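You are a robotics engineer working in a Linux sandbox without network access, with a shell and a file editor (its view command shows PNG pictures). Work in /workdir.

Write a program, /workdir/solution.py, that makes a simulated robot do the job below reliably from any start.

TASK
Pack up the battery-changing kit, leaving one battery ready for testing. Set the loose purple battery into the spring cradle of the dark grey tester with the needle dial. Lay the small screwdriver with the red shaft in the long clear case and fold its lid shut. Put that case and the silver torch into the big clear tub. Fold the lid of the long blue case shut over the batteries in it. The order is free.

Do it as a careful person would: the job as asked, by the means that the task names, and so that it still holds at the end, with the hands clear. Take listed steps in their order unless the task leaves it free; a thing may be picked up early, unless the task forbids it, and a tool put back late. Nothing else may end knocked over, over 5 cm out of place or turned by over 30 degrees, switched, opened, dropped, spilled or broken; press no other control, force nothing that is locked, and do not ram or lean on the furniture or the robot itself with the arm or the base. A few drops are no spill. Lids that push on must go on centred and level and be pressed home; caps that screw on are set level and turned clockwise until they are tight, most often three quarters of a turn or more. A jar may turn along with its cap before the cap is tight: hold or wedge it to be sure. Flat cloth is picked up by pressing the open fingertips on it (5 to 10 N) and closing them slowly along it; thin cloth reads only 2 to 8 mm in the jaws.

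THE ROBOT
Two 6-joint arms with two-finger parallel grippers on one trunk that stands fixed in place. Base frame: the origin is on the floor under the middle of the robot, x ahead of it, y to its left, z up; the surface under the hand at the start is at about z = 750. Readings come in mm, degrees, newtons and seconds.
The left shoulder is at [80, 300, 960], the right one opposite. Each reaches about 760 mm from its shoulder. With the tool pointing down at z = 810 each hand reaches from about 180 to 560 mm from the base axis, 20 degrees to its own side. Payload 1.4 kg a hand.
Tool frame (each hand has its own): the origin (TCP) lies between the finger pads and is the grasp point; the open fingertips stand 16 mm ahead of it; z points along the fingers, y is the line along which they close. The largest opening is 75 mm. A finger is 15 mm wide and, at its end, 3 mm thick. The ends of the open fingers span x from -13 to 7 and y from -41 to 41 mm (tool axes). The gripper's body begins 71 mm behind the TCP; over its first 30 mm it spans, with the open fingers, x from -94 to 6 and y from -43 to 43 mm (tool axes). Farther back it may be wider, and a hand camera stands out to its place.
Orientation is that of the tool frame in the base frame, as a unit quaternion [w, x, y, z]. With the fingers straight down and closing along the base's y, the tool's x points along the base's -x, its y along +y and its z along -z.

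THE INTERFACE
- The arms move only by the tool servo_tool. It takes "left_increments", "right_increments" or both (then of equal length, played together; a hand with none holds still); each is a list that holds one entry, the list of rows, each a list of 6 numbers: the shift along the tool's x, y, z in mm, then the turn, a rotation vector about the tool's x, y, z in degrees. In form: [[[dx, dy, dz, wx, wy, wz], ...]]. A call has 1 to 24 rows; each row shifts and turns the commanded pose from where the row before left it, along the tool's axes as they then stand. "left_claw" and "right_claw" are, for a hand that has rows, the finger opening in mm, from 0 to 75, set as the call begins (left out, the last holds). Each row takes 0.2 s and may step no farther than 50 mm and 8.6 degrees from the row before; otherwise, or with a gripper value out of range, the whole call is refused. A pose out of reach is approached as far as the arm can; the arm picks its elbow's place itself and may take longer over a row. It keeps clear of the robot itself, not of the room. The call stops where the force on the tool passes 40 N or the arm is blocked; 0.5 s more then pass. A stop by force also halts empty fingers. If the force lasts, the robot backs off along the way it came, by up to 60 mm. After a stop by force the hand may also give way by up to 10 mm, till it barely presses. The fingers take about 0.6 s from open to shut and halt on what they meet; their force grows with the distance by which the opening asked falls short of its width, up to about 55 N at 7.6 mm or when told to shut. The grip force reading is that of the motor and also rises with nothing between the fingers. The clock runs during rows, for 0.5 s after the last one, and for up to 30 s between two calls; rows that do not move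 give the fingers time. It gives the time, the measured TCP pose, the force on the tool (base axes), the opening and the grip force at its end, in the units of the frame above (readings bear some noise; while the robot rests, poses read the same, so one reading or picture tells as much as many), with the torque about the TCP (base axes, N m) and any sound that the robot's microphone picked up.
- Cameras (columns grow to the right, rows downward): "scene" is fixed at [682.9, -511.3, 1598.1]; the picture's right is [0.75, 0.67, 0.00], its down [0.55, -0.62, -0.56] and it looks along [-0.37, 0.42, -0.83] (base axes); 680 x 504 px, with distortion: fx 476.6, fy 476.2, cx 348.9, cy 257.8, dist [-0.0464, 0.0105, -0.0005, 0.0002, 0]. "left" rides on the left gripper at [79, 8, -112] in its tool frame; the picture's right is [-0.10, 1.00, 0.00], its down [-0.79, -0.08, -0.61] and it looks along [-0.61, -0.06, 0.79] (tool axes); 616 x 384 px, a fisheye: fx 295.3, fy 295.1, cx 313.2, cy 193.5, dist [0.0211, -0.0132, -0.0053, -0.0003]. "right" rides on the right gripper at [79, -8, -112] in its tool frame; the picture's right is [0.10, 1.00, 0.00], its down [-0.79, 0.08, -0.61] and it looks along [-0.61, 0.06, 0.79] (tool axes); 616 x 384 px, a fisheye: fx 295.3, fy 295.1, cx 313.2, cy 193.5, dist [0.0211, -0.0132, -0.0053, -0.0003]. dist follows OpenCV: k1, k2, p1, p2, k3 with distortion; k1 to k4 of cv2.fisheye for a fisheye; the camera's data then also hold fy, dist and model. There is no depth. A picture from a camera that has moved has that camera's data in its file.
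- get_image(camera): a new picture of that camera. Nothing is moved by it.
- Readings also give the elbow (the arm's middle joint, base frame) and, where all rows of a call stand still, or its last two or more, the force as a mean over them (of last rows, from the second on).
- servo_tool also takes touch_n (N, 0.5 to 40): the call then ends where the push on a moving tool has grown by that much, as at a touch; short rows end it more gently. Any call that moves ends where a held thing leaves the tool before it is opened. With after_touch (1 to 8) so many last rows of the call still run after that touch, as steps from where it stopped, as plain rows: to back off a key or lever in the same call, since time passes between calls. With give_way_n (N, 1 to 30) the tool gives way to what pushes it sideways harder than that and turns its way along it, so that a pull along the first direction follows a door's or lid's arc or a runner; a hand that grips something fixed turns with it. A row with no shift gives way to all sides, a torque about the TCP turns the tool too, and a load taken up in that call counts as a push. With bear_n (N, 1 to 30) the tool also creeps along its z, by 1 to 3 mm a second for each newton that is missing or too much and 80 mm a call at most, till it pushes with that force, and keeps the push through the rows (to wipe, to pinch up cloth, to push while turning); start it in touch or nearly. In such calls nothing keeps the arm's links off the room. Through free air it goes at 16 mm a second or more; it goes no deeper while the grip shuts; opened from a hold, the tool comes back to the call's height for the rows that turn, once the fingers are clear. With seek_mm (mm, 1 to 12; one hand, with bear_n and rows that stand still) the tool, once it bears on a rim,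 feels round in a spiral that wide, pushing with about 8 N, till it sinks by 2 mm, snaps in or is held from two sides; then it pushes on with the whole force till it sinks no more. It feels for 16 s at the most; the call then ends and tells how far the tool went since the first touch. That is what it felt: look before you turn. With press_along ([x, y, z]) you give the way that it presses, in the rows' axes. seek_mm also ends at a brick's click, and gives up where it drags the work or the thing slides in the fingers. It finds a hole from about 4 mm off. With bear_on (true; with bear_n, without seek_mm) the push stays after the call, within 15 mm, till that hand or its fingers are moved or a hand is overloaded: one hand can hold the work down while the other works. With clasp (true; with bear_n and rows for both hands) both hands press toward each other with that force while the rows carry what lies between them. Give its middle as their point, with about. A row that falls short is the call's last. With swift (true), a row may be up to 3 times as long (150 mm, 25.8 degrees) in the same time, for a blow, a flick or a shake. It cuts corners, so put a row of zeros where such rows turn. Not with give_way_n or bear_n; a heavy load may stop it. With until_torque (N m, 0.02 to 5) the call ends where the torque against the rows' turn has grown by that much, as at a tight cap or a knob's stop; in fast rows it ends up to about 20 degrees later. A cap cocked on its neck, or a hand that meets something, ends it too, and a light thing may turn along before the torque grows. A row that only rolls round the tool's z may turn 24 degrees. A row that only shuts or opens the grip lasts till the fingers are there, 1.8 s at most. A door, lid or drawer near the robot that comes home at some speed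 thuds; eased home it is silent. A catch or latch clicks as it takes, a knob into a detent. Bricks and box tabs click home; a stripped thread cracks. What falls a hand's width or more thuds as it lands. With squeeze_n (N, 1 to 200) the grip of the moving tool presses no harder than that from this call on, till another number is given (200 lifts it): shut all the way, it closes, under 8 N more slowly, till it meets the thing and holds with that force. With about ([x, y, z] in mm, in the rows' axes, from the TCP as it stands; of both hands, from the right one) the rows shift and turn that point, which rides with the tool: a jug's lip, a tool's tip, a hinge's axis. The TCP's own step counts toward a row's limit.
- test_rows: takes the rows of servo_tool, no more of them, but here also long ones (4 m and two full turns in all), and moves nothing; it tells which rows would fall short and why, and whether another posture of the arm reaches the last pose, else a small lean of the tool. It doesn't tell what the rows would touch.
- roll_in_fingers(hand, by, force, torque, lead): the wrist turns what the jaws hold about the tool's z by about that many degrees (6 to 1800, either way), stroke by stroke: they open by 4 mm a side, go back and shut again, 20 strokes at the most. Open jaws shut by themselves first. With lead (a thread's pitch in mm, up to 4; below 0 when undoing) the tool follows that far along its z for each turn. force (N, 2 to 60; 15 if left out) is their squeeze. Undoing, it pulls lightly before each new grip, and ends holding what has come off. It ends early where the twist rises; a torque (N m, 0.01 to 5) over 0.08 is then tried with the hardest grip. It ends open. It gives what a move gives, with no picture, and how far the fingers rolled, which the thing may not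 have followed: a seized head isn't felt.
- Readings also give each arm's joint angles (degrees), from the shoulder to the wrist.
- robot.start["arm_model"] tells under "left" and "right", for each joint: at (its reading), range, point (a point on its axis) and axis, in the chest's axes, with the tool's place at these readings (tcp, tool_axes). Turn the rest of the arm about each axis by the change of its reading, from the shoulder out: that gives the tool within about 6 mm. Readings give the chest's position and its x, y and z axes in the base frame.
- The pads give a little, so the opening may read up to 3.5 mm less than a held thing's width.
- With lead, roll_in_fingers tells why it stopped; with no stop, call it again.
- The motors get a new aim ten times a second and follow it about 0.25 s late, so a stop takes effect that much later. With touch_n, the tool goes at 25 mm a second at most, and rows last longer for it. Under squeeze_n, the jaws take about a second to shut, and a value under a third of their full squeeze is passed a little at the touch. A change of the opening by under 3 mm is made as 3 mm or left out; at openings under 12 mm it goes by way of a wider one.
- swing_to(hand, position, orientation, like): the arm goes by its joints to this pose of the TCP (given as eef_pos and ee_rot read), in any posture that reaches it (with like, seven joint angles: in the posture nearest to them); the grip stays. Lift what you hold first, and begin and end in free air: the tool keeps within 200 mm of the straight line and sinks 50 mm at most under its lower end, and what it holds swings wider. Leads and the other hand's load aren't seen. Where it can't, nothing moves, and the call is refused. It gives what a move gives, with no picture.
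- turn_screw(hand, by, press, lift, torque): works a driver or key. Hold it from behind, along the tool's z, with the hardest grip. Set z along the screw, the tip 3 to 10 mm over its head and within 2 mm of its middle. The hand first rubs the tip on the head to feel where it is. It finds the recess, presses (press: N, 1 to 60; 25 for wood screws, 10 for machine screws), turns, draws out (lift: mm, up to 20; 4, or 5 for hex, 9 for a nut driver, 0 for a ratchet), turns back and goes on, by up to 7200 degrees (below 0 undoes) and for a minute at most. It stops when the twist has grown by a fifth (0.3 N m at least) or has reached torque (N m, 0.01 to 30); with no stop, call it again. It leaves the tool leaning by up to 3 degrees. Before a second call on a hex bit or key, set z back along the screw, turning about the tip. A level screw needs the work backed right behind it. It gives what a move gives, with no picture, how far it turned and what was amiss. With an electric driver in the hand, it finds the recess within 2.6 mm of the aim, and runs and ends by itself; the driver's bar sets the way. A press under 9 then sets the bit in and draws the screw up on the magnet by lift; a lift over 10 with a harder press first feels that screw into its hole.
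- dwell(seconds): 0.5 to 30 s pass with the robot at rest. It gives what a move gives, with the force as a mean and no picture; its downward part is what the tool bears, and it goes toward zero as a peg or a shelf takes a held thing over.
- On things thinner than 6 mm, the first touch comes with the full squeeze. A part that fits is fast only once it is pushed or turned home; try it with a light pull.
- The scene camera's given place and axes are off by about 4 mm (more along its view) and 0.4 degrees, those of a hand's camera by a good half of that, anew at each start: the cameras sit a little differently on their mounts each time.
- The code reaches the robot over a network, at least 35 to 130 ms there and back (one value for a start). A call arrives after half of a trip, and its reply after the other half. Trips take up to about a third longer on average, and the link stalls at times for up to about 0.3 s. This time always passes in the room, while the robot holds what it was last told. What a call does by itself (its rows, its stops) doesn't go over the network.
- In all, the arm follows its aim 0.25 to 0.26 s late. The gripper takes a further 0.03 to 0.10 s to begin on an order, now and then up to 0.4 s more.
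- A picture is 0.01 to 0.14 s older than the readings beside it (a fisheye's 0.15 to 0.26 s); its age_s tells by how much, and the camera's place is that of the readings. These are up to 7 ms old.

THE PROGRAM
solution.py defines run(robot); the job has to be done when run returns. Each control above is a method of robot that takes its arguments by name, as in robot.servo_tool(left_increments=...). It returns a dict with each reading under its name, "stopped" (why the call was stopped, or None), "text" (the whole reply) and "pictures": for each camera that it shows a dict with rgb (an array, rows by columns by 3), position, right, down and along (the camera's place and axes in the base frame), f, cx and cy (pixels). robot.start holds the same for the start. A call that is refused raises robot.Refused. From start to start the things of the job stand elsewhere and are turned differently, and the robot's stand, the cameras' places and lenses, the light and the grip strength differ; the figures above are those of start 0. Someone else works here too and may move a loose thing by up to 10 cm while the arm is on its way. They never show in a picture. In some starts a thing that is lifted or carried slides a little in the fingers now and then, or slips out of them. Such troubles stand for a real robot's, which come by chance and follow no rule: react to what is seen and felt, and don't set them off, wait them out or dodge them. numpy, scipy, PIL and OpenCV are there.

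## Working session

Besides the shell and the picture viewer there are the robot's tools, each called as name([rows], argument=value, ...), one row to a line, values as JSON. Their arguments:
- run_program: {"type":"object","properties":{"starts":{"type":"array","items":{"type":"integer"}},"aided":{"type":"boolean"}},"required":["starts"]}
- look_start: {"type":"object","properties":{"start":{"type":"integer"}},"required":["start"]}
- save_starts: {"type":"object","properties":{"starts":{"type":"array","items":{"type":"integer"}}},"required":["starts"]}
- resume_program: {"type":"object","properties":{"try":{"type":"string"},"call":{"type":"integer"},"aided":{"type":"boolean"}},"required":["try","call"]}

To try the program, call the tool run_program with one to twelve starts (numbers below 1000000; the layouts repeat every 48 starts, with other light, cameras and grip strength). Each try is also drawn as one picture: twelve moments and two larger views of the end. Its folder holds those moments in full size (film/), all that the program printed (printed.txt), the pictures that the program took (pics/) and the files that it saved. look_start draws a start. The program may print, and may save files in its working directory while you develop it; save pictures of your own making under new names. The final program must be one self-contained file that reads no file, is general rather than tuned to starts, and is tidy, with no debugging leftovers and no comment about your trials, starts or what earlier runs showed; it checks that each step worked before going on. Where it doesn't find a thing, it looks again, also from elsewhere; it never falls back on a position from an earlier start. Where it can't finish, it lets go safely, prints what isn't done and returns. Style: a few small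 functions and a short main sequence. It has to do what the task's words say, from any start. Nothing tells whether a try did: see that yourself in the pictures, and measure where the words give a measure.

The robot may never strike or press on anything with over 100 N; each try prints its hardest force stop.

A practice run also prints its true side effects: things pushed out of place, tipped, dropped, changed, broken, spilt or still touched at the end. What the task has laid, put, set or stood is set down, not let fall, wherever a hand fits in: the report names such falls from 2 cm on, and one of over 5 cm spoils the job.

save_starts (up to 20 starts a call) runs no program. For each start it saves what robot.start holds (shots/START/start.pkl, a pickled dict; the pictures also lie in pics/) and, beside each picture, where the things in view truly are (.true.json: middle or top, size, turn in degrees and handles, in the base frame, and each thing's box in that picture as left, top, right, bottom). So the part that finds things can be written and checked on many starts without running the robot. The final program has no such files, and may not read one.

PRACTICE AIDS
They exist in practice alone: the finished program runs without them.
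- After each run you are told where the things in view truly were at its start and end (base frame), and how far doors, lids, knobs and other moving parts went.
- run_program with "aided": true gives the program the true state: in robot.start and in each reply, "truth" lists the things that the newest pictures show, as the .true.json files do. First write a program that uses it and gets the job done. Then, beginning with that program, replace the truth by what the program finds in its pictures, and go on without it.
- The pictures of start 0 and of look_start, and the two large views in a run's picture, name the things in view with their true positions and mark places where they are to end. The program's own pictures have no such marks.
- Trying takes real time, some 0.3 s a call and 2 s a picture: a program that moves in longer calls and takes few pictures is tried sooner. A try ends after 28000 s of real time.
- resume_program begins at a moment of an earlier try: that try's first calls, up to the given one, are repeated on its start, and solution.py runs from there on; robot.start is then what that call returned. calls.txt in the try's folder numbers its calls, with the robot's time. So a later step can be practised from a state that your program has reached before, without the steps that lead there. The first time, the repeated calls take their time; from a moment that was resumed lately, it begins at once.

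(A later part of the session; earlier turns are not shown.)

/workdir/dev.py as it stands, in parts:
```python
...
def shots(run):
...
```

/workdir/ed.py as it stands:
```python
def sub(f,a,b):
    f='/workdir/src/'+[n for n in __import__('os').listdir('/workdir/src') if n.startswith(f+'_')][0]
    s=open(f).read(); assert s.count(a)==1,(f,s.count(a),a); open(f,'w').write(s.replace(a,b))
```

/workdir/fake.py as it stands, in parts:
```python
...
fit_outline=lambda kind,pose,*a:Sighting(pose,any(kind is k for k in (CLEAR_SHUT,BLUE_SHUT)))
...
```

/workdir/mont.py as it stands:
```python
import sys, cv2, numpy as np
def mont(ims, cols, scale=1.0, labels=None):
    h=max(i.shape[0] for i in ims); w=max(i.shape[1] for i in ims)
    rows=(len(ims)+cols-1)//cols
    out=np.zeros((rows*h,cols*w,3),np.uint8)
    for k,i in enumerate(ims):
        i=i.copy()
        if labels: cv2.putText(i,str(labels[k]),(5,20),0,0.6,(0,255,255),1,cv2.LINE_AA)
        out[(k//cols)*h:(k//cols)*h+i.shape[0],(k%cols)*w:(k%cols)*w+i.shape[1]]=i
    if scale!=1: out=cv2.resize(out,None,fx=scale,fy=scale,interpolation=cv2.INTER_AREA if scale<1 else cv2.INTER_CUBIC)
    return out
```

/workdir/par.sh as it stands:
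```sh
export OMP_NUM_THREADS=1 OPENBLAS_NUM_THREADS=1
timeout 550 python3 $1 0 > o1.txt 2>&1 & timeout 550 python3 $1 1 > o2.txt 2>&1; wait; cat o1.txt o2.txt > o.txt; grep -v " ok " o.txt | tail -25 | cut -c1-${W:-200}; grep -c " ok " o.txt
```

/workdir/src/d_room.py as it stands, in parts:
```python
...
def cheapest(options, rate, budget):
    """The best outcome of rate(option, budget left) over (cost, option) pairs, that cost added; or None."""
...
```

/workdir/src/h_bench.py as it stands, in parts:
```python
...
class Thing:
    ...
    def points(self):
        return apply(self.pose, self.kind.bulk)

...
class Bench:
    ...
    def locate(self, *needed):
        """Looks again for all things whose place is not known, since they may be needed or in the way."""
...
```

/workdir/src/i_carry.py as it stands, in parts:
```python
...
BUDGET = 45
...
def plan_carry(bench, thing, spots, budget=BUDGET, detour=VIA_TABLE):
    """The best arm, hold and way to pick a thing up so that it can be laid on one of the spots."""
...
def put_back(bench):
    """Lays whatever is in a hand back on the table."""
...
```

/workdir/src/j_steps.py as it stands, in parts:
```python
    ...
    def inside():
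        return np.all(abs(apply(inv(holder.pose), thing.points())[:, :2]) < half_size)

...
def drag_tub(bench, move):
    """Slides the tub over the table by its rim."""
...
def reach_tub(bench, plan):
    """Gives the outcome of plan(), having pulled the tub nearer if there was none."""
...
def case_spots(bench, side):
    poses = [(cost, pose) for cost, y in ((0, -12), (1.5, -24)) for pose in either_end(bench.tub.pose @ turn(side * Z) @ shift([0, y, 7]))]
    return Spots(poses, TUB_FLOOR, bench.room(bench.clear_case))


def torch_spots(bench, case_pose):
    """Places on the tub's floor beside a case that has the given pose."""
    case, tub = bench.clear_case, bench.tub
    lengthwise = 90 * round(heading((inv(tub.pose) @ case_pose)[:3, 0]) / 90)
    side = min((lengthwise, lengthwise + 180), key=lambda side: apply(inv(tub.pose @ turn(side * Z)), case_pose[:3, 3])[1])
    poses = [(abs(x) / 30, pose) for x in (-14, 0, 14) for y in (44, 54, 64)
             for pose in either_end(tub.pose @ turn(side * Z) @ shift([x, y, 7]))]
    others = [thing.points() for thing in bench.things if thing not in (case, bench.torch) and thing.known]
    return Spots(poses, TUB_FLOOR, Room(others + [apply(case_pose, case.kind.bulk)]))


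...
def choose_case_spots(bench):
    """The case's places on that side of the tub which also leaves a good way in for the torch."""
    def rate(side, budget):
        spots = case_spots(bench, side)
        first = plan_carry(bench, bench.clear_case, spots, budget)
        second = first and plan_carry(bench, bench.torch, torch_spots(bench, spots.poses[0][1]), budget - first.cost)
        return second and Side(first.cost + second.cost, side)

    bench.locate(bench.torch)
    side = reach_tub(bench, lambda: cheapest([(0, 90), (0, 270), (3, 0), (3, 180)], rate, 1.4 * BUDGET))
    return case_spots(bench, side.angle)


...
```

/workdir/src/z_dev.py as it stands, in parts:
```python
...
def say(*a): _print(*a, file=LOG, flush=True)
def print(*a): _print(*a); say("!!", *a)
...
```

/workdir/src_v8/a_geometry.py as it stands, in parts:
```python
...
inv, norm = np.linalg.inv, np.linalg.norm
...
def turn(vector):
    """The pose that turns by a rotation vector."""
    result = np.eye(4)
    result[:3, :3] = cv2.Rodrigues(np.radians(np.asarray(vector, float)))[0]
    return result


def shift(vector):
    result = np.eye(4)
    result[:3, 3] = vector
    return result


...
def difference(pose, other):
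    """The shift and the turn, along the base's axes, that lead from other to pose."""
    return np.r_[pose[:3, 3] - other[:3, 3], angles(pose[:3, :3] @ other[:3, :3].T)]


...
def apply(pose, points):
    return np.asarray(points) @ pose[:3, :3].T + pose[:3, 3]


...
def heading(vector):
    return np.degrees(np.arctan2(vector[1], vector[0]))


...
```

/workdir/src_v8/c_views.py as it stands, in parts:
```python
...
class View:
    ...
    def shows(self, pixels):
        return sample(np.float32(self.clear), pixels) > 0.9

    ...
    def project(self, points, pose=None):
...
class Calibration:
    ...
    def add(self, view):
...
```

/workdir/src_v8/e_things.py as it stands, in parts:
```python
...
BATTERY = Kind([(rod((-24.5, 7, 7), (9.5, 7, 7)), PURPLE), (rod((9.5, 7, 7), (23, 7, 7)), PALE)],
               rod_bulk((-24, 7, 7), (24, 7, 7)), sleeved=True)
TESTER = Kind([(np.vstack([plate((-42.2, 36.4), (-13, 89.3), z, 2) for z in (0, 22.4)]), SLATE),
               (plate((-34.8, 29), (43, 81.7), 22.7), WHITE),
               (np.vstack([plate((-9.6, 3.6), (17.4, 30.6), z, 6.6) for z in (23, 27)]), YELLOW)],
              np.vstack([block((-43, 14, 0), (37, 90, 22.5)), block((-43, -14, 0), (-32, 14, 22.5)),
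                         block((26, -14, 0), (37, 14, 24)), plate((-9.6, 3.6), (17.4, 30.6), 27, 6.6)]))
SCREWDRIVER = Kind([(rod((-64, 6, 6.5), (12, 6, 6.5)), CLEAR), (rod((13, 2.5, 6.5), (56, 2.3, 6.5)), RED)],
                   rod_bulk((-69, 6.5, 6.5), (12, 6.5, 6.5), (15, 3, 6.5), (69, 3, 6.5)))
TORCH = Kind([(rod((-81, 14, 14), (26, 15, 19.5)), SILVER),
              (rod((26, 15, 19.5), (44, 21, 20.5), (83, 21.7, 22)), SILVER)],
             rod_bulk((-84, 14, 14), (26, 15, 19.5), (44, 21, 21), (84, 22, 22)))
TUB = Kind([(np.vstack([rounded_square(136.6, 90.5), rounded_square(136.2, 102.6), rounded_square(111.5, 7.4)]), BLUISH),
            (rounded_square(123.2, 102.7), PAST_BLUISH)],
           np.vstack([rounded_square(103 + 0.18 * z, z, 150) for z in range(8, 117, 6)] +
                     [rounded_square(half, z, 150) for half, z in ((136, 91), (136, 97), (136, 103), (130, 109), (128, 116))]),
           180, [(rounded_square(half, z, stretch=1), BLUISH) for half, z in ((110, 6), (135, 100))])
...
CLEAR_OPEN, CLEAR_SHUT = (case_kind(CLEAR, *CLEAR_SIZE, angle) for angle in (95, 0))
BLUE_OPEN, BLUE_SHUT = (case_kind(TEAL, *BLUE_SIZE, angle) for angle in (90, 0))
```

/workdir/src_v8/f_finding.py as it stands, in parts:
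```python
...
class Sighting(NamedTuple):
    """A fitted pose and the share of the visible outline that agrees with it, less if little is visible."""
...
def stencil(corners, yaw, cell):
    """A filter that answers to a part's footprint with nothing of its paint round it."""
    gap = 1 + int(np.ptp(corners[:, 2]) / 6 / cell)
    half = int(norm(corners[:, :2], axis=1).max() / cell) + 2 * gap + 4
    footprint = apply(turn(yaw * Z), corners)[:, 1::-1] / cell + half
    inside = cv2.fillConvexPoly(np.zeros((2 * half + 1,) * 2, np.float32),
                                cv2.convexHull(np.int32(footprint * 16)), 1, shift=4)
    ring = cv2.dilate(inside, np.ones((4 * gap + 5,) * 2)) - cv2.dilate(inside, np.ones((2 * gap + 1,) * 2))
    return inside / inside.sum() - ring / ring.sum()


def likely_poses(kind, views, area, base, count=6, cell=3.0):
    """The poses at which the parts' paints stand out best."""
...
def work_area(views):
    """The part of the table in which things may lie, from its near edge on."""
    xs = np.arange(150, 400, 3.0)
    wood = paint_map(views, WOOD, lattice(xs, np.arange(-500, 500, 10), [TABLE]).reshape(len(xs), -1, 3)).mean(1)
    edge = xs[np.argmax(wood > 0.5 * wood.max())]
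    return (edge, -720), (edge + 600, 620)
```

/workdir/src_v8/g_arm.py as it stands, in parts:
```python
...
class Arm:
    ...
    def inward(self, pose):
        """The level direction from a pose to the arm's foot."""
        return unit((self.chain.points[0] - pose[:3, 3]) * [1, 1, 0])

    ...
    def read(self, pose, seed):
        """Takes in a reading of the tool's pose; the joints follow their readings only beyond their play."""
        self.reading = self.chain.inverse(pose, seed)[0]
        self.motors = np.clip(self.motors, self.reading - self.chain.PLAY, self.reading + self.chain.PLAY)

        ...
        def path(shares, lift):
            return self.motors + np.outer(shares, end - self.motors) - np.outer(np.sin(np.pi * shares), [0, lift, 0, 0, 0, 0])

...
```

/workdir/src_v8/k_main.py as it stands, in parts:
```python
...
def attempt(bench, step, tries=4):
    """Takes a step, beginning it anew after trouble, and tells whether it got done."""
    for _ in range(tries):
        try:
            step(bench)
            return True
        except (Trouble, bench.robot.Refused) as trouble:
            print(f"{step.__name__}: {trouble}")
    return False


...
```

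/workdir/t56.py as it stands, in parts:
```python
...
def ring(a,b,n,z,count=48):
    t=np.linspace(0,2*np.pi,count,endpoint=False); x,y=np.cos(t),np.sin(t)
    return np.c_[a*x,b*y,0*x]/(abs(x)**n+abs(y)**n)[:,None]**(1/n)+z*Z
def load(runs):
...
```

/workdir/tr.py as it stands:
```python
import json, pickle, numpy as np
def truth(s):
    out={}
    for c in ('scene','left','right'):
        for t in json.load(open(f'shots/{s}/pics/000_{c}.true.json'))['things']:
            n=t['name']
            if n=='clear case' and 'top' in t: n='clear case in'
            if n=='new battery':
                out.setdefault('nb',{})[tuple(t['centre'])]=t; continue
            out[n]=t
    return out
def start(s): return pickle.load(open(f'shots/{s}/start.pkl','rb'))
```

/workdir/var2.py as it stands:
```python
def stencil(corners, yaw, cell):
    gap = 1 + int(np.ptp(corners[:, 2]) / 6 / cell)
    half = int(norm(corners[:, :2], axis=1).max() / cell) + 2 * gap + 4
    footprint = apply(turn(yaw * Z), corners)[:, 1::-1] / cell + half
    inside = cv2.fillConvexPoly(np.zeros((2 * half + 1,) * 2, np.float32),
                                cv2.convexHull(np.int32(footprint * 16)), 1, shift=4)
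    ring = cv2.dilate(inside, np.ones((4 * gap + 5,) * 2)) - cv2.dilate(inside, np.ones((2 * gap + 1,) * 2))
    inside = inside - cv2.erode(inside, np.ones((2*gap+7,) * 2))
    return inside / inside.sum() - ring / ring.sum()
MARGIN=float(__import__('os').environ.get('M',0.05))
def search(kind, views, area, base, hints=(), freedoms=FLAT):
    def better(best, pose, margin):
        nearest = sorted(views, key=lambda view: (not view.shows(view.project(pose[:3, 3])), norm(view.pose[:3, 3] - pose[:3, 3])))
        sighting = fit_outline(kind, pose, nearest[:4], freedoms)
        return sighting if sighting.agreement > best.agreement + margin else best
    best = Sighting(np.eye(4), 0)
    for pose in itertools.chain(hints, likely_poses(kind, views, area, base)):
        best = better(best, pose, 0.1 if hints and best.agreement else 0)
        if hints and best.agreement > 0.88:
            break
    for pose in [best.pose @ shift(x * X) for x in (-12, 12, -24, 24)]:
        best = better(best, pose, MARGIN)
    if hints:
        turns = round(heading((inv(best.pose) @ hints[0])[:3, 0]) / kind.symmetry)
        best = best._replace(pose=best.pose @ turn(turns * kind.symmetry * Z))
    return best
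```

```bash
cd /workdir && rm -rf src_v9 && cp -r src src_v9 && python3 - <<'E'
exec(open('ed.py').read())
sub('f','''    """A filter that answers to a part's footprint with nothing of its paint round it."""''','''    """A filter that answers to the border of a part's footprint with nothing of its paint round it."""''')
sub('f','''    return inside / inside.sum() - ring / ring.sum()''','''    border = inside - cv2.erode(inside, np.ones((2 * gap + 7,) * 2))
    return border / border.sum() - ring / ring.sum()''')
sub('f','''    best = Sighting(np.eye(4), 0)
    for pose in itertools.chain(hints, likely_poses(kind, views, area, base)):
        nearest = sorted(views, key=lambda view: (not view.shows(view.project(pose[:3, 3])), norm(view.pose[:3, 3] - pose[:3, 3])))
        sighting = fit_outline(kind, pose, nearest[:4], freedoms)
        if sighting.agreement > best.agreement + (0.1 if hints and best.agreement else 0):
            best = sighting
        if hints and best.agreement > 0.88:
            break
''','''    def fit(pose):
        nearest = sorted(views, key=lambda view: (not view.shows(view.project(pose[:3, 3])), norm(view.pose[:3, 3] - pose[:3, 3])))
        return fit_outline(kind, pose, nearest[:4], freedoms)

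    best = Sighting(np.eye(4), 0)
    for sighting in map(fit, itertools.chain(hints, likely_poses(kind, views, area, base))):
        if sighting.agreement > best.agreement + (0.1 if hints and best.agreement else 0):
            best = sighting
        if hints and best.agreement > 0.88:
            break
    for sighting in map(fit, [best.pose @ shift(x * X) for x in (-12, 12, -24, 24)]):   # long sides fit where the ends do not
        if sighting.agreement > max(best.agreement + 0.05, 0.6):
            best = sighting
''')
sub('j','''def torch_spots(bench, case_pose):
    """Places on the tub's floor beside a case that has the given pose."""
    case, tub = bench.clear_case, bench.tub
    lengthwise = 90 * round(heading((inv(tub.pose) @ case_pose)[:3, 0]) / 90)
    side = min((lengthwise, lengthwise + 180), key=lambda side: apply(inv(tub.pose @ turn(side * Z)), case_pose[:3, 3])[1])
    poses''','''def side_of(tub, pose):
    """The turn of the tub's frame in which a thing with the given pose lies along x and toward -y."""
    lengthwise = 90 * round(heading((inv(tub.pose) @ pose)[:3, 0]) / 90)
    return min((lengthwise, lengthwise + 180), key=lambda side: apply(inv(tub.pose @ turn(side * Z)), pose[:3, 3])[1])


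def torch_spots(bench, case_pose):
    """Places on the tub's floor beside a case that has the given pose."""
    case, tub, side = bench.clear_case, bench.tub, side_of(bench.tub, case_pose)
    poses''')
sub('j','''    bench.locate(bench.torch)
    side = reach_tub(bench, lambda: cheapest([(0, 90), (0, 270), (3, 0), (3, 180)], rate, 1.4 * BUDGET))
    return case_spots(bench, side.angle)
''','''    if bench.torch in bench.tub.contents:
        side = side_of(bench.tub, bench.torch.pose) + 180
        reach_tub(bench, lambda: plan_carry(bench, bench.clear_case, case_spots(bench, side)))
    else:
        bench.locate(bench.torch)
        side = reach_tub(bench, lambda: cheapest([(0, 90), (0, 270), (3, 0), (3, 180)], rate, 1.4 * BUDGET)).angle
    return case_spots(bench, side)
''')
sub('k','''    """Takes a step, beginning it anew after trouble, and tells whether it got done."""
    for _ in range(tries):
        try:
''','''    """Takes a step, beginning it anew after trouble, at last with empty hands; tells whether it got done."""
    for failures in range(tries):
        try:
            if failures > 1:
                put_back(bench)
''')
E
cat fake.py | head -150
```

```text
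# a kinematic stand-in for the robot with perfect perception, to shake out code errors and plans
exec(open("dev.py").read())
class Fake:
    class Refused(Exception): pass
    def __init__(s,n):
        s.start=start(n); s.k={h:Chain(s.start,h) for h in ('left','right')}; s.q={h:k.home.copy() for h,k in s.k.items()}; s.gap={h:75 for h in s.k}; s.t=0; s.calls=0; s.bench=None
    def servo_tool(s,**k):
        r={'stopped':None,'text':''}; s.calls+=1
        for h,c in s.k.items():
            if h+'_increments' in k:
                rows=k[h+'_increments'][0]; assert 1<=len(rows)<=24; s.t+=0.2*len(rows)+0.6; p=c.forward(s.q[h])[0]
                for row in rows:
                    assert norm(row[:3])<=50 and norm(row[3:])<=8.6
                    p=p@step_pose(np.array(row)); s.q[h],miss=c.inverse(p,s.q[h])
                    if miss>3: print('   short',h,round(miss),s.q[h])
                if h+'_claw' in k:
                    s.gap[h]=k[h+'_claw']
                    if 'squeeze_n' in k: s.gap[h]=s.width
            p=c.forward(s.q[h])[0]; x=Rotation.from_matrix(p[:3,:3]).as_quat()
            r.update({h+'_eef_pos':p[:3,3],h+'_ee_rot':[x[3],*x[:3]],h+'_joint angles':np.insert(s.q[h],2,0),h+'_finger_gap':s.gap[h],h+'_contact_force':[0,0,0],h+'_gripper_force':0})
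        r['t']=s.t; return r
    def swing_to(s,hand,position,orientation,like): return s.servo_tool()
Arm.FRICTION=Arm.FRICTION*0; Chain.PLAY=Chain.PLAY*0
Bench.look=Bench.overlook=lambda s,arm=None:None
say=lambda *a:0
fit_outline=lambda kind,pose,*a:Sighting(pose,any(kind is k for k in (CLEAR_SHUT,BLUE_SHUT)))
_press=Arm.press
Arm.press=lambda s,p,f:min(_press(s,p,f*0),-4)
Chain.strain=lambda s,q,f:0*q
Thing.find=lambda s,*a,**k:True
Bench.mind_others=lambda *a:None
came_along=lambda *a:False
Thing.find_in_place=lambda *a:True
_pb=press_battery
def press_battery(b): _pb(b); b.battery.pose=in_cradle(b.tester,PLATE,SEAT,0)
def meet_plate(b,arm,grip): arm.slide(in_cradle(b.tester,PLATE,SEAT+1.5,TILT)@grip); return grip
_pick=pick
def pick(bench,thing,plan): bench.robot.width=thing.grasp.width; PICKS.append('%s:%s'%(thing.name[:5],plan.arm.side[0])); _pick(bench,thing,plan)
_drag=drag_tub
def drag_tub(b,m): b.robot.width=14; PICKS.append('DRAG%d'%norm(m)); _drag(b,m)
Bench.seek=lambda s,t:setattr(t,'known',True) or True
_ap=approach
def approach(b,arm,thing,route,*a,**k): PICKS.append('%.0f'%route.cost); return _ap(b,arm,thing,route,*a,**k)
if __name__=='__main__':
  for n in (range(int(sys.argv[1]),48,2) if len(sys.argv)==2 else map(int,sys.argv[2:])):
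    r=Fake(n); b=Bench(r); T=truth(n); PICKS=[]; t=time.time()
    for th,nm in zip(b.things,('small screwdriver','torch','doubtful battery','clear case','blue case','tester cradle','clear plastic tub')): th.pose=truepose(T[nm]); th.known=True
    for a in b.arms: a.chain.errors[16]=-1
    e=b.tester.pose[0,3]-369; b.area=(e,-720),(e+600,620)
    for a in b.arms:
        for l in [*b.LOOKOUTS,b.PARKED]: a.swing(l)
    t0=r.t; ok=[attempt(b,st,1) for st in list(JOB)[1:]]
    print(n,'ok' if all(ok) else ok,' '.join(PICKS),'sim %.0f+%.0f calls %d cpu %.1f'%(t0,r.t-t0,r.calls,time.time()-t),flush=True)
```

```bash
cd /workdir && cat > t84.py <<'E'
# survey finds on recorded runs
from dev import *
import os
runs=sorted(glob.glob('runs/0[2-5]*'))
seen=set(); R=[]
for r in runs[::-1]:
    if not os.path.exists(r+'/shots.pkl') or not open(r+'/log.txt').read(30).startswith('== survey'): continue
    n=r.split('start')[1]
    if n in seen: continue
    seen.add(n); R.append(r)
K={'screwdriver':(SCREWDRIVER,.65),'torch':(TORCH,.45),'battery':(BATTERY,.6),'clear case':(CLEAR_OPEN,.5),'blue case':(BLUE_OPEN,.5),'tester':(TESTER,.55),'tub':(TUB,.55)}
for run in R[int(sys.argv[1])::2]:
    get,S=shots(run)
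    if len(S)<12: continue
    st=pickle.load(open(run+'/shots.pkl','rb'))[0]
    V=[get(i) for i in range(11)]
    area=work_area(V); bad=[]
    for name,(kind,sure) in K.items():
        s=search(kind,V,area,750); ref=S[11]['things'][name]
        if ref is None or s.agreement<sure or norm(s.pose[:3,3]-ref[:3,3])>3 or abs((heading((inv(ref)@s.pose)[:3,0])+kind.symmetry/2)%kind.symmetry-kind.symmetry/2)>4: bad.append((name,round(s.agreement,2),None if ref is None else difference(s.pose,ref).round()))
    print(run,bad or ' ok ',flush=True)
E
bash par.sh t84.py
```

```text
runs/051_start133 [('blue case', np.float64(0.81), array([ 0., -3.,  0.,  0.,  0., -0.]))]
runs/047_start121 [('blue case', np.float64(0.83), array([ 0., -3.,  0.,  0.,  0., -0.]))]
runs/042_start99 [('battery', np.float64(0.66), None)]
runs/021_start25 [('blue case', np.float64(0.81), array([ 0., -3.,  0.,  0.,  0., -0.]))]
runs/022_start33 [('blue case', np.float64(0.76), array([ 0., -6.,  0.,  0.,  0.,  0.]))]
62
```

```bash
cd /workdir && sed -i 's/ok=\[attempt(b,st,1) for st in list(JOB)\[1:\]\]/ok=[attempt(b,st,1) for st in (list(JOB)[1:] if not __import__("os").environ.get("TF") else [shut_blue_case,stow_screwdriver,shut_clear_case,stow_torch,stow_case,return_tub])]/' fake.py && TF=1 bash par.sh fake.py; head -12 o.txt
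```

```text
return_tub: something is in the way of the left hand
20 [True, True, True, True, True, False] 0 screw:l 0 3 0 torch:r 0 25 DRAG105 1 clear:l 0 15 DRAG105 1 sim 36+143 calls 94 cpu 7.1
47
0 ok 0 screw:l 0 3 0 torch:r 0 0 clear:l 0 0 clear:r 0 6 sim 36+145 calls 91 cpu 4.1
2 ok 0 screw:l 0 3 0 torch:r 0 1 clear:l 0 0 clear:r 0 15 sim 36+149 calls 92 cpu 3.9
4 ok 0 screw:r 0 3 0 torch:r 0 1 DRAG80 1 clear:l 0 0 clear:r 0 7 DRAG80 1 sim 36+171 calls 108 cpu 9.8
6 ok 0 screw:l 0 3 0 torch:r 0 0 clear:l 0 0 clear:r 0 7 sim 37+140 calls 90 cpu 3.6
8 ok 0 screw:l 10 0 screw:l 0 3 1 torch:r 5 0 clear:l 0 16 sim 38+135 calls 89 cpu 7.1
10 ok 0 screw:l 0 3 0 torch:r 2 1 clear:l 0 0 clear:r 0 18 sim 36+139 calls 90 cpu 4.1
12 ok 0 screw:l 0 3 0 torch:r 1 0 DRAG30 3 clear:l 0 0 clear:r 0 18 sim 36+156 calls 101 cpu 5.2
14 ok 0 screw:l 0 3 1 torch:r 0 0 clear:l 0 0 clear:r 0 7 sim 36+152 calls 93 cpu 3.9
16 ok 0 screw:l 1 3 0 torch:r 1 1 clear:l 0 0 clear:r 0 5 sim 37+141 calls 91 cpu 3.4
18 ok 0 screw:l 2 3 0 torch:r 0 0 clear:r 1 15 sim 36+106 calls 76 cpu 2.6
return_tub: something is in the way of the left hand
20 [True, True, True, True, True, False] 0 screw:l 0 3 0 torch:r 0 25 DRAG105 1 clear:l 0 15 DRAG105 1 sim 36+143 calls 94 cpu 7.1
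```

```bash
cd /workdir && bash lg.sh 051_start127 | grep -E "search|!!|==|approach" | sed -n 10,60p | cut -c1-140; cat ctx.sh lg.sh
```

```text
== shut_blue_case t 38.4 call 25
 approach right blue case holding None cost 0 goal (507.8 -353.5 832.8) x [-73.3 68 0 ] z [0 0 -100]
 search ['BLUE_OPEN'] (431.9 -352.6 750) yaw -90.4 agree 0.79 moved [0.3 0.7 -0.2]
 search ['BLUE_SHUT'] (432.4 -352 750) yaw -90.8 agree 0.96 moved [0.4 0.6 -0.3]
== state stow_screwdriver at call 40
== stow_screwdriver t 67.5 call 40
 approach left screwdriver holding None cost 0 goal (276.5 252.4 767.5) x [-46.9 88.3 0 ] z [0 0 -100]
 search ['SCREWDRIVER'] (269.8 265.7 750) yaw 118 agree 1.00 moved [0.4 0.1 0 ]
 search ['SCREWDRIVER'] (270.1 265.9 750) yaw 117.8 agree 0.96 moved [0.3 0.1 -0.2]
 approach left clear case holding screwdriver cost 3.1 goal (461.9 235 772.2) x [10.9 -99.4 -0.1] z [17.2 2 -98.5]
 search ['CLEAR_OPEN'] (473.5 221.7 750) yaw -83.7 agree 0.91 moved [-0 0.3 0 ]
 search ['CLEAR_OPEN'] (473.3 221.5 750) yaw -83.9 agree 0.79 moved [-0.1 -0.1 -0.2]
== state shut_clear_case at call 71
== shut_clear_case t 107.7 call 71
 approach left clear case holding None cost 0.2 goal (543.1 229 826.6) x [-17 98.5 0 ] z [0 0 -100]
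 search ['TORCH'] (279.7 -141.9 750) yaw -89.9 agree 0.40 moved [-2.3 -0.5 -0 ]
 search ['CLEAR_OPEN'] (473.5 221.5 750) yaw -84.1 agree 0.87 moved [0.2 0 -0.2]
 search ['CLEAR_SHUT'] (469.3 237.8 750) yaw -83.7 agree 0.89 moved [-4.2 16.2 0.4]
== state load_battery at call 90
== load_battery t 135.3 call 90
 approach left battery holding None cost 0 goal (616.5 358.6 768.6) x [-69.3 -61.6 -37.5] z [28 24.9 -92.7]
 search ['CLEAR_SHUT'] (573.6 139.8 750) yaw -6.6 agree 0.55 moved [104.3 -98 77.1]
 search ['BATTERY'] (629.5 370.5 750) yaw -139.2 agree 0.89 moved [0.5 0.8 -0.8]
 search ['BATTERY'] (629.6 370.7 750) yaw -139.5 agree 0.76 moved [0.1 0.2 -0.3]
 approach left None holding battery cost 0 goal (536.8 344.1 771.1) x [16.1 -91.4 -37.3] z [-6.5 36.7 -92.8]
 approach left battery holding None cost 0 goal (530.9 377 768.6) x [-14.5 91.6 -37.5] z [5.9 -37 -92.7]
 search ['BATTERY'] (533.2 362.6 750) yaw -81.5 agree 0.94 moved [0 0.1 -0.5]
 search ['BATTERY'] (533.1 362.4 750) yaw -81.2 agree 0.80 moved [-0.1 -0.2 0.3]
 approach left tester holding battery cost 2.5 goal (589.2 149.2 791.3) x [25.9 96.6 2.2] z [61.9 -14.8 -77.1]
 search ['TORCH'] (220.8 64.6 750) yaw 97.7 agree 0.59 moved [-61.3 206 -172.4]
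 search ['TESTER'] (597.2 134.3 750) yaw -90.6 agree 0.96 moved [-0.7 -0.2 -0.1]
 search ['TESTER'] (597.6 134.3 750) yaw -91.2 agree 0.94 moved [0.4 0 -0.5]
 search ['TESTER'] (597.7 132.2 750) yaw -90.3 agree 0.80 moved [0 -2.1 0.9]
 search ['TESTER'] (600 125.4 750) yaw -88.8 agree 0.93 moved [2.3 -6.8 1.5]
 search ['BATTERY'] (599.8 126.1 763.6) yaw -93.4 agree 0.86 moved [4.8 1.6 -2.9]
 approach left tester holding None cost 2.9 goal (593.2 125.3 786.9) x [2.1 -100 -0 ] z [32.5 0.7 -94.6]
 search ['TORCH'] (280.2 -142.2 750) yaw -90.1 agree 0.35 moved [-1.8 -0.8 -0.3]
 search ['TESTER'] (599.8 125.5 750) yaw -89 agree 0.91 moved [-0.2 0.1 -0.2]
 search ['TESTER'] (599.7 125 750) yaw -88.1 agree 0.91 moved [-0.1 -0.5 0.9]
 search ['TESTER'] (599.1 125.8 750) yaw -89 agree 0.93 moved [-0.6 0.8 -0.9]
 search ['BATTERY'] (598.9 126.1 761.2) yaw -90.6 agree 0.82 moved [-0.7 0.6 3.3]
== state stow_case at call 175
== stow_case t 249.6 call 175
 approach left clear case holding None cost 0 goal (473.6 198.5 771.9) x [10.7 -97.6 -19.1] z [-2.1 19 -98.2]
 search ['CLEAR_SHUT'] (470 220.7 750) yaw -84.3 agree 0.86 moved [0.7 -17.1 -0.6]
!! stow_case: the clear case is not where it was
 search ['CLEAR_SHUT'] (470.6 221 750) yaw -84.2 agree 0.93 moved [0.6 0.3 0.2]
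 approach left clear case holding None cost 0 goal (473.1 196.6 771.9) x [-10 97.7 -19.1] z [1.9 -19 -98.2]
 search ['CLEAR_SHUT'] (470.2 220.7 750) yaw -84.3 agree 0.92 moved [-0.4 -0.2 -0.1]
 search ['CLEAR_SHUT'] (471 220.8 750) yaw -84.3 agree 0.90 moved [0.8 0.1 0.1]
 approach left None holding clear case cost 0 goal (346.5 98.4 771.6) x [-49.1 85 -18.9] z [9.5 -16.4 -98.2]
# context round the troubles of a run: ctx.sh run before after [max]
grep -n -B${2:-6} -A${3:-3} -m${4:-9} '^!!' runs/$1/log.txt | sed -E -e 's/tester cr/T/g; s/\.0\b//g; s/ +/ /g; s/\[ /[/g; s/ lag \[[^]]*\]//; s/ own \[[^]]*\]//; s/ [0-9.]+s$//; s/\. / /g; s/\.\]/]/g; s/ z \[[^]]*\] F/ F/; s/^[0-9]+[-:]//' | grep -v "^ scene" | cut -c1-${W:-230}
# compact log view: lg.sh run from to
sed -n "${2:-1},${3:-9999}p" runs/$1/log.txt | sed -E -e 's/tester cr/T/g; s/\.0\b//g; s/ +/ /g; s/\[ /[/g; s/ lag \[[^]]*\]//; s/ own \[[^]]*\]//; s/ [0-9.]+s$//; s/\. / /g; s/\.\]/]/g' | cut -c1-${W:-210}
```

```bash
cd /workdir && cat > exp.py <<'E'
def exp_drag(bench):
    tub=bench.tub
    arm = min(bench.arms, key=lambda arm: norm(arm.chain.points[0] - tub.pose[:3, 3]))
    drag_tub(bench, 70*arm.inward(tub.pose))
    say("DRIFT", tub.drift)
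E
grep "== state stow_case" runs/051_start124/log.txt; python3 build.py "dict(resume='/workdir/runs/051_start124/state_stow_case.pkl', steps=['exp_drag','stow_case','stow_torch','return_tub'], tries=2)" exp.py; cat build.py
```

```text
== state stow_case at call 147
1978 lines
import glob,sys
parts=[open(f).read().strip('\n') for f in sorted(glob.glob('/workdir/src/[a-y]_*.py'))]
s='\n\n\n'.join(parts)+'\n'
if sys.argv[1:]!=['final']:
    s+='\n\nDEV = %s\n'%(sys.argv[1] if sys.argv[1:] else '{}')+open('/workdir/src/z_dev.py').read()
    for f in sys.argv[2:]: s+='\n'+open(f).read()
open('/workdir/solution.py','w').write(s); compile(s,'solution.py','exec'); print(s.count('\n'),'lines')
```

resume_program(try="051_start124", call=147, aided=true)

```text
start 124: the program ran to its end; ended at 357 s after 93 calls; force stops 0; side effects: none; picture: runs/052_start124/film.png
truly, at the start (base frame, mm): doubtful battery middle [571.0, 310.0, 757.0], turned 11.0 degrees; tester cradle top [604.0, 110.0, 760.0], turned -90.0 degrees; small screwdriver middle [267.0, 92.0, 757.0], turned 104.0 degrees; clear case top [436.0, 246.0, 754.0], turned 132.0 degrees; clear case lid middle [404.0, 217.0, 804.0], turned to 95.0 degrees (shut 0.0, open 95.0); clear case middle [436.0, 246.0, 759.0], turned 132.0 degrees; clear plastic tub middle [496.0, -107.0, 808.0], turned -173.0 degrees; torch middle [283.0, -100.0, 772.0], turned 102.0 degrees; blue case lid middle [483.0, -377.0, 808.0], turned to 90.0 degrees (shut 0.0, open 95.0); new battery middle [420.0, -311.0, 761.0], turned -88.0 degrees; new battery middle [436.0, -313.0, 761.0], turned -91.0 degrees; new battery middle [453.0, -319.0, 761.0], turned 94.0 degrees; blue case middle [440.0,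 -377.0, 760.0], turned -90.0 degrees; notebook middle [630.0, -480.0, 756.0], turned -6.0 degrees; remote control middle [612.0, 590.0, 763.0], turned -86.0 degrees; plastic pot plant middle [614.0, 684.0, 823.0], turned -90.0 degrees
truly, at the end (base frame, mm): doubtful battery middle [602.0, 101.0, 767.0], turned -89.0 degrees; tester cradle top [601.0, 101.0, 760.0], turned -88.0 degrees; small screwdriver middle [504.0, -105.0, 765.0], turned 100.0 degrees; clear case top [496.0, -108.0, 758.0], turned 101.0 degrees; clear case lid middle [497.0, -108.0, 778.0], turned to -0.0 degrees (shut 0.0, open 95.0); clear case middle [496.0, -108.0, 763.0], turned 101.0 degrees; clear plastic tub middle [485.0, -110.0, 808.0], turned -171.0 degrees; torch middle [283.0, -100.0, 772.0], turned 102.0 degrees; blue case lid middle [439.0, -377.0, 775.0], turned to -0.0 degrees (shut 0.0, open 95.0); new battery middle [453.0, -319.0, 761.0], turned 94.0 degrees; new battery middle [436.0, -313.0, 761.0], turned -91.0 degrees; new battery middle [420.0, -311.0, 761.0], turned -88.0 degrees; blue case middle [440.0, -377.0, 760.0], turned -90.0 degrees; notebook middle [630.0, -480.0, 756.0], turned -6.0 degrees
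truly, parts that move: clear case lid turns from 0 (shut) to 95 (open) degrees: 95 at the start, -0 to 95 on the way, -0 at the end; blue case lid turns from 0 (shut) to 95 (open) degrees: 90 at the start, -0 to 90 on the way, -0 at the end; reverse button slides from 0 (shut) to 2 (open) mm: -0 at the start, -0 to -0 on the way, -0 at the end; test button slides from 0 (shut) to 3 (open) mm: -0 at the start, -0 to -0 on the way, -0 at the end; pink case lid turns from 0 (shut) to 95 (open) degrees: -0 at the start, -0 to -0 on the way, -0 at the end
stow_torch: neither hand can take the torch to its place
stow_torch: neither hand can take the torch to its place
```

```bash
cd /workdir && bash lg.sh 052_start124 | grep -v -E "^ (scene|settled)" | cut -c1-170 | awk 'NR<40 || /==|!!|approach|search|tub>/' | head -110
```

```text
== exp_drag t 0 call 147
 approach right tub holding None cost 1 goal (363.7 -121 856.4) x [12 -99.3 0 ] z [17.2 2.1 -98.5]
 #148 t213.9 l (175.9 595.3 928.3) z [1.8 -2.9 -99.9] F [2.1 4.3 2 ] gap 75 0.1 
 #149 t219.3 r (358.3 -121.6 908.9) z [17.2 2 -98.5] F [2.7 2.4 -0.9] gap 75 0 
 #150 t220.1 r (358.2 -121.5 908.9) z [17.3 2.2 -98.5] F [2.7 1.9 0.6] gap 75 0.1 
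 #151 t220.9 r (357.8 -121.8 908.3) z [17.2 2.1 -98.5] F [0 -0.4 0 ] gap 75 0.1 
 look 0 (#152) matches 26
 search ['TORCH'] (276.9 -97 750) yaw 102.3 agree 0.36 moved [-1.6 4.3 -0.5]
 search ['TUB'] (490.6 -106.1 750) yaw 6.9 agree 0.97 moved [0.1 -0.5 0 ]
 #154 t222.5 r (357.8 -121.9 908.2) z [17.2 2.1 -98.5] F [-0.2 -0.1 0.1] gap 40 0.1 
 #155 t223.9 r (357.6 -122.1 887.9) z [17.4 2.2 -98.5] F [-0.4 0.3 1 ] gap 40 0 
 #156 t225.5 r (362.7 -121 854.9) z [16.6 1.9 -98.6] F [-1.6 1 1.5] gap 40 0.1 
 #157 t226.3 r (364.3 -122.6 855.5) z [17 1.8 -98.5] F [3.9 3.6 -1.2] gap 40 0 
 #158 t227.2 r (364.5 -122.4 855.1) z [17 1.8 -98.5] F [-0.8 -0.6 -0.3] gap 40 0.1 
 #159 t229.6 r (364.2 -122.5 855.1) z [17 1.8 -98.5] F [-0.5 -2.3 0.1] gap 18 10.9 tub>495,-105,808,-172/117
 #160 t233 r (298 -150.4 855.6) z [16.4 1.8 -98.6] F [3.6 1.1 -0.5] gap 18 10.6 tub>429,-132,808,-172/116
 #161 t234 r (297.9 -150.6 855.4) z [16.4 1.8 -98.6] F [1 1.2 -0.9] gap 18 10.4 
 #162 t235 r (297.8 -150.3 855.6) z [16.2 1.8 -98.7] F [0.9 -0.8 -0.4] gap 40 0 
 #163 t236.3 r (292.9 -150.2 909.9) z [17 2.2 -98.5] F [-0.6 -1.3 -2.3] gap 40 0 
 #164 t239.1 r (452.1 -161.7 948.1) z [17.3 -9.8 -98 ] F [-4.9 -2.1 -2.2] gap 75 0.1 
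 look 2 (#165) matches 115
 #166 t241.6 r (491.7 -315.3 934.5) z [28.2 2.8 -95.9] F [3.9 0.5 0.7] gap 75 0 
 look 3 (#167) matches 229
 search ['TUB'] (423.4 -131.2 750) yaw 8.2 agree 0.97 moved [-0.1 4 1.3]
DRIFT [-67.1 -25.5 0 ]
== stow_case t 241.6 call 168
 approach left clear case holding None cost 0 goal (446.1 227.8 772) x [-67.5 73.8 0 ] z [0 0 -100]
 #169 t250.5 r (182.1 -596.2 931.7) z [2.8 1.7 -99.9] F [-0.1 -1.6 -0.4] gap 75 0 
 #170 t254.9 l (447.2 226.5 905.7) z [-0.1 -0.1 -100 ] F [-8.1 1.2 -0.8] gap 75 0.1 
 #171 t255.7 l (447.4 226.4 905.9) z [0.1 -0.1 -100 ] F [1.2 -0.5 0.2] gap 75 0.1 
 look 5 (#172) matches 418
 search ['TORCH'] (275.4 -100.5 750) yaw 104.5 agree 0.28 moved [-3.2 0.8 1.7]
 search ['CLEAR_SHUT'] (429.1 247.3 750) yaw 132.2 agree 0.89 moved [0.5 0.3 -0.2]
 #174 t257.4 l (447.3 226.6 906) z [0.1 -0.1 -100 ] F [-1.1 -0.2 -1.3] gap 75 0.2 
 #175 t259.5 l (446 228.2 804.4) z [0.1 -0.1 -100 ] F [0.8 -0.4 2.2] gap 75 0 
 look 7 (#176) matches 280
 search ['CLEAR_SHUT'] (429 247.3 750) yaw 132.4 agree 0.93 moved [-0 -0 0.2]
 #178 t261.5 l (446 228.6 770.7) z [-0.4 0.1 -100 ] F [-0.3 -0.8 2.2] gap 75 0.1 
 #179 t262.3 l (446.1 228.3 771.2) z [-0.2 0.2 -100 ] F [1.1 0.1 -0.5] gap 75 0 
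 approach left None holding clear case cost 0 goal (357.9 111.3 770.9) x [-94 34.2 0.4] z [-0.4 0.1 -100 ]
 search ['TORCH'] (276.7 -101.4 750) yaw 103.6 agree 0.36 moved [-1.8 -0.1 0.8]
 approach right clear case holding None cost 0 goal (311.8 128.3 771.9) x [92.5 -32.8 -19.1] z [-18 6.4 -98.2]
 search ['TORCH'] (273.7 -100.6 750) yaw 105.9 agree 0.28 moved [-4.8 0.7 3.1]
 search ['CLEAR_SHUT'] (334.7 120.8 750) yaw 159.4 agree 0.86 moved [-0.2 0.7 -1.1]
 search ['CLEAR_SHUT'] (335.6 120.4 750) yaw 159.1 agree 0.82 moved [0.8 -0.5 -0.3]
 approach right tub holding clear case cost 2 goal (430.4 -105.5 784.4) x [17.3 -96.7 -18.7] z [14.1 21.2 -96.7]
 search ['TORCH'] (270.1 -96.6 750) yaw 106.3 agree 0.40 moved [-8.4 4.7 3.5]
 search ['TUB'] (423.1 -130.9 750) yaw 8.5 agree 0.94 moved [-0.3 0.2 0.3]
 search ['TUB'] (423.3 -130.7 750) yaw 8 agree 0.95 moved [0.2 0.2 -0.5]
== stow_torch t 318.5 call 222
!! stow_torch: neither hand can take the torch to its place
!! stow_torch: neither hand can take the torch to its place
== return_tub t 318.5 call 222
 approach right tub holding None cost 1 goal (296.9 -148.6 856.4) x [14 -99 0] z [17.2 2.4 -98.5]
 search ['TORCH'] (279.3 -101.8 750) yaw 102.1 agree 0.33 moved [0.7 -0.5 -0.7]
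 search ['TUB'] (423.6 -131.2 750) yaw 7.9 agree 0.91 moved [0.2 -0.4 -0.2]
 #231 t344.5 r (296.7 -149.4 856.2) z [17.4 2.2 -98.5] F [1.3 1.3 0.3] gap 18.2 11.1 tub>427,-131,808,-171/116
 #232 t348.1 r (354.6 -128.8 855.6) z [13.6 0.1 -99.1] F [-4.5 -1.9 2 ] gap 17.6 14.6 screwdriver>504,-105,765,100/14 | case>496,-108,763,101/19 | tub>485,-110,808,-171/1
 search ['TUB'] (479.5 -108.9 750) yaw 9.4 agree 0.98 moved [3 5.2 1.8]
```

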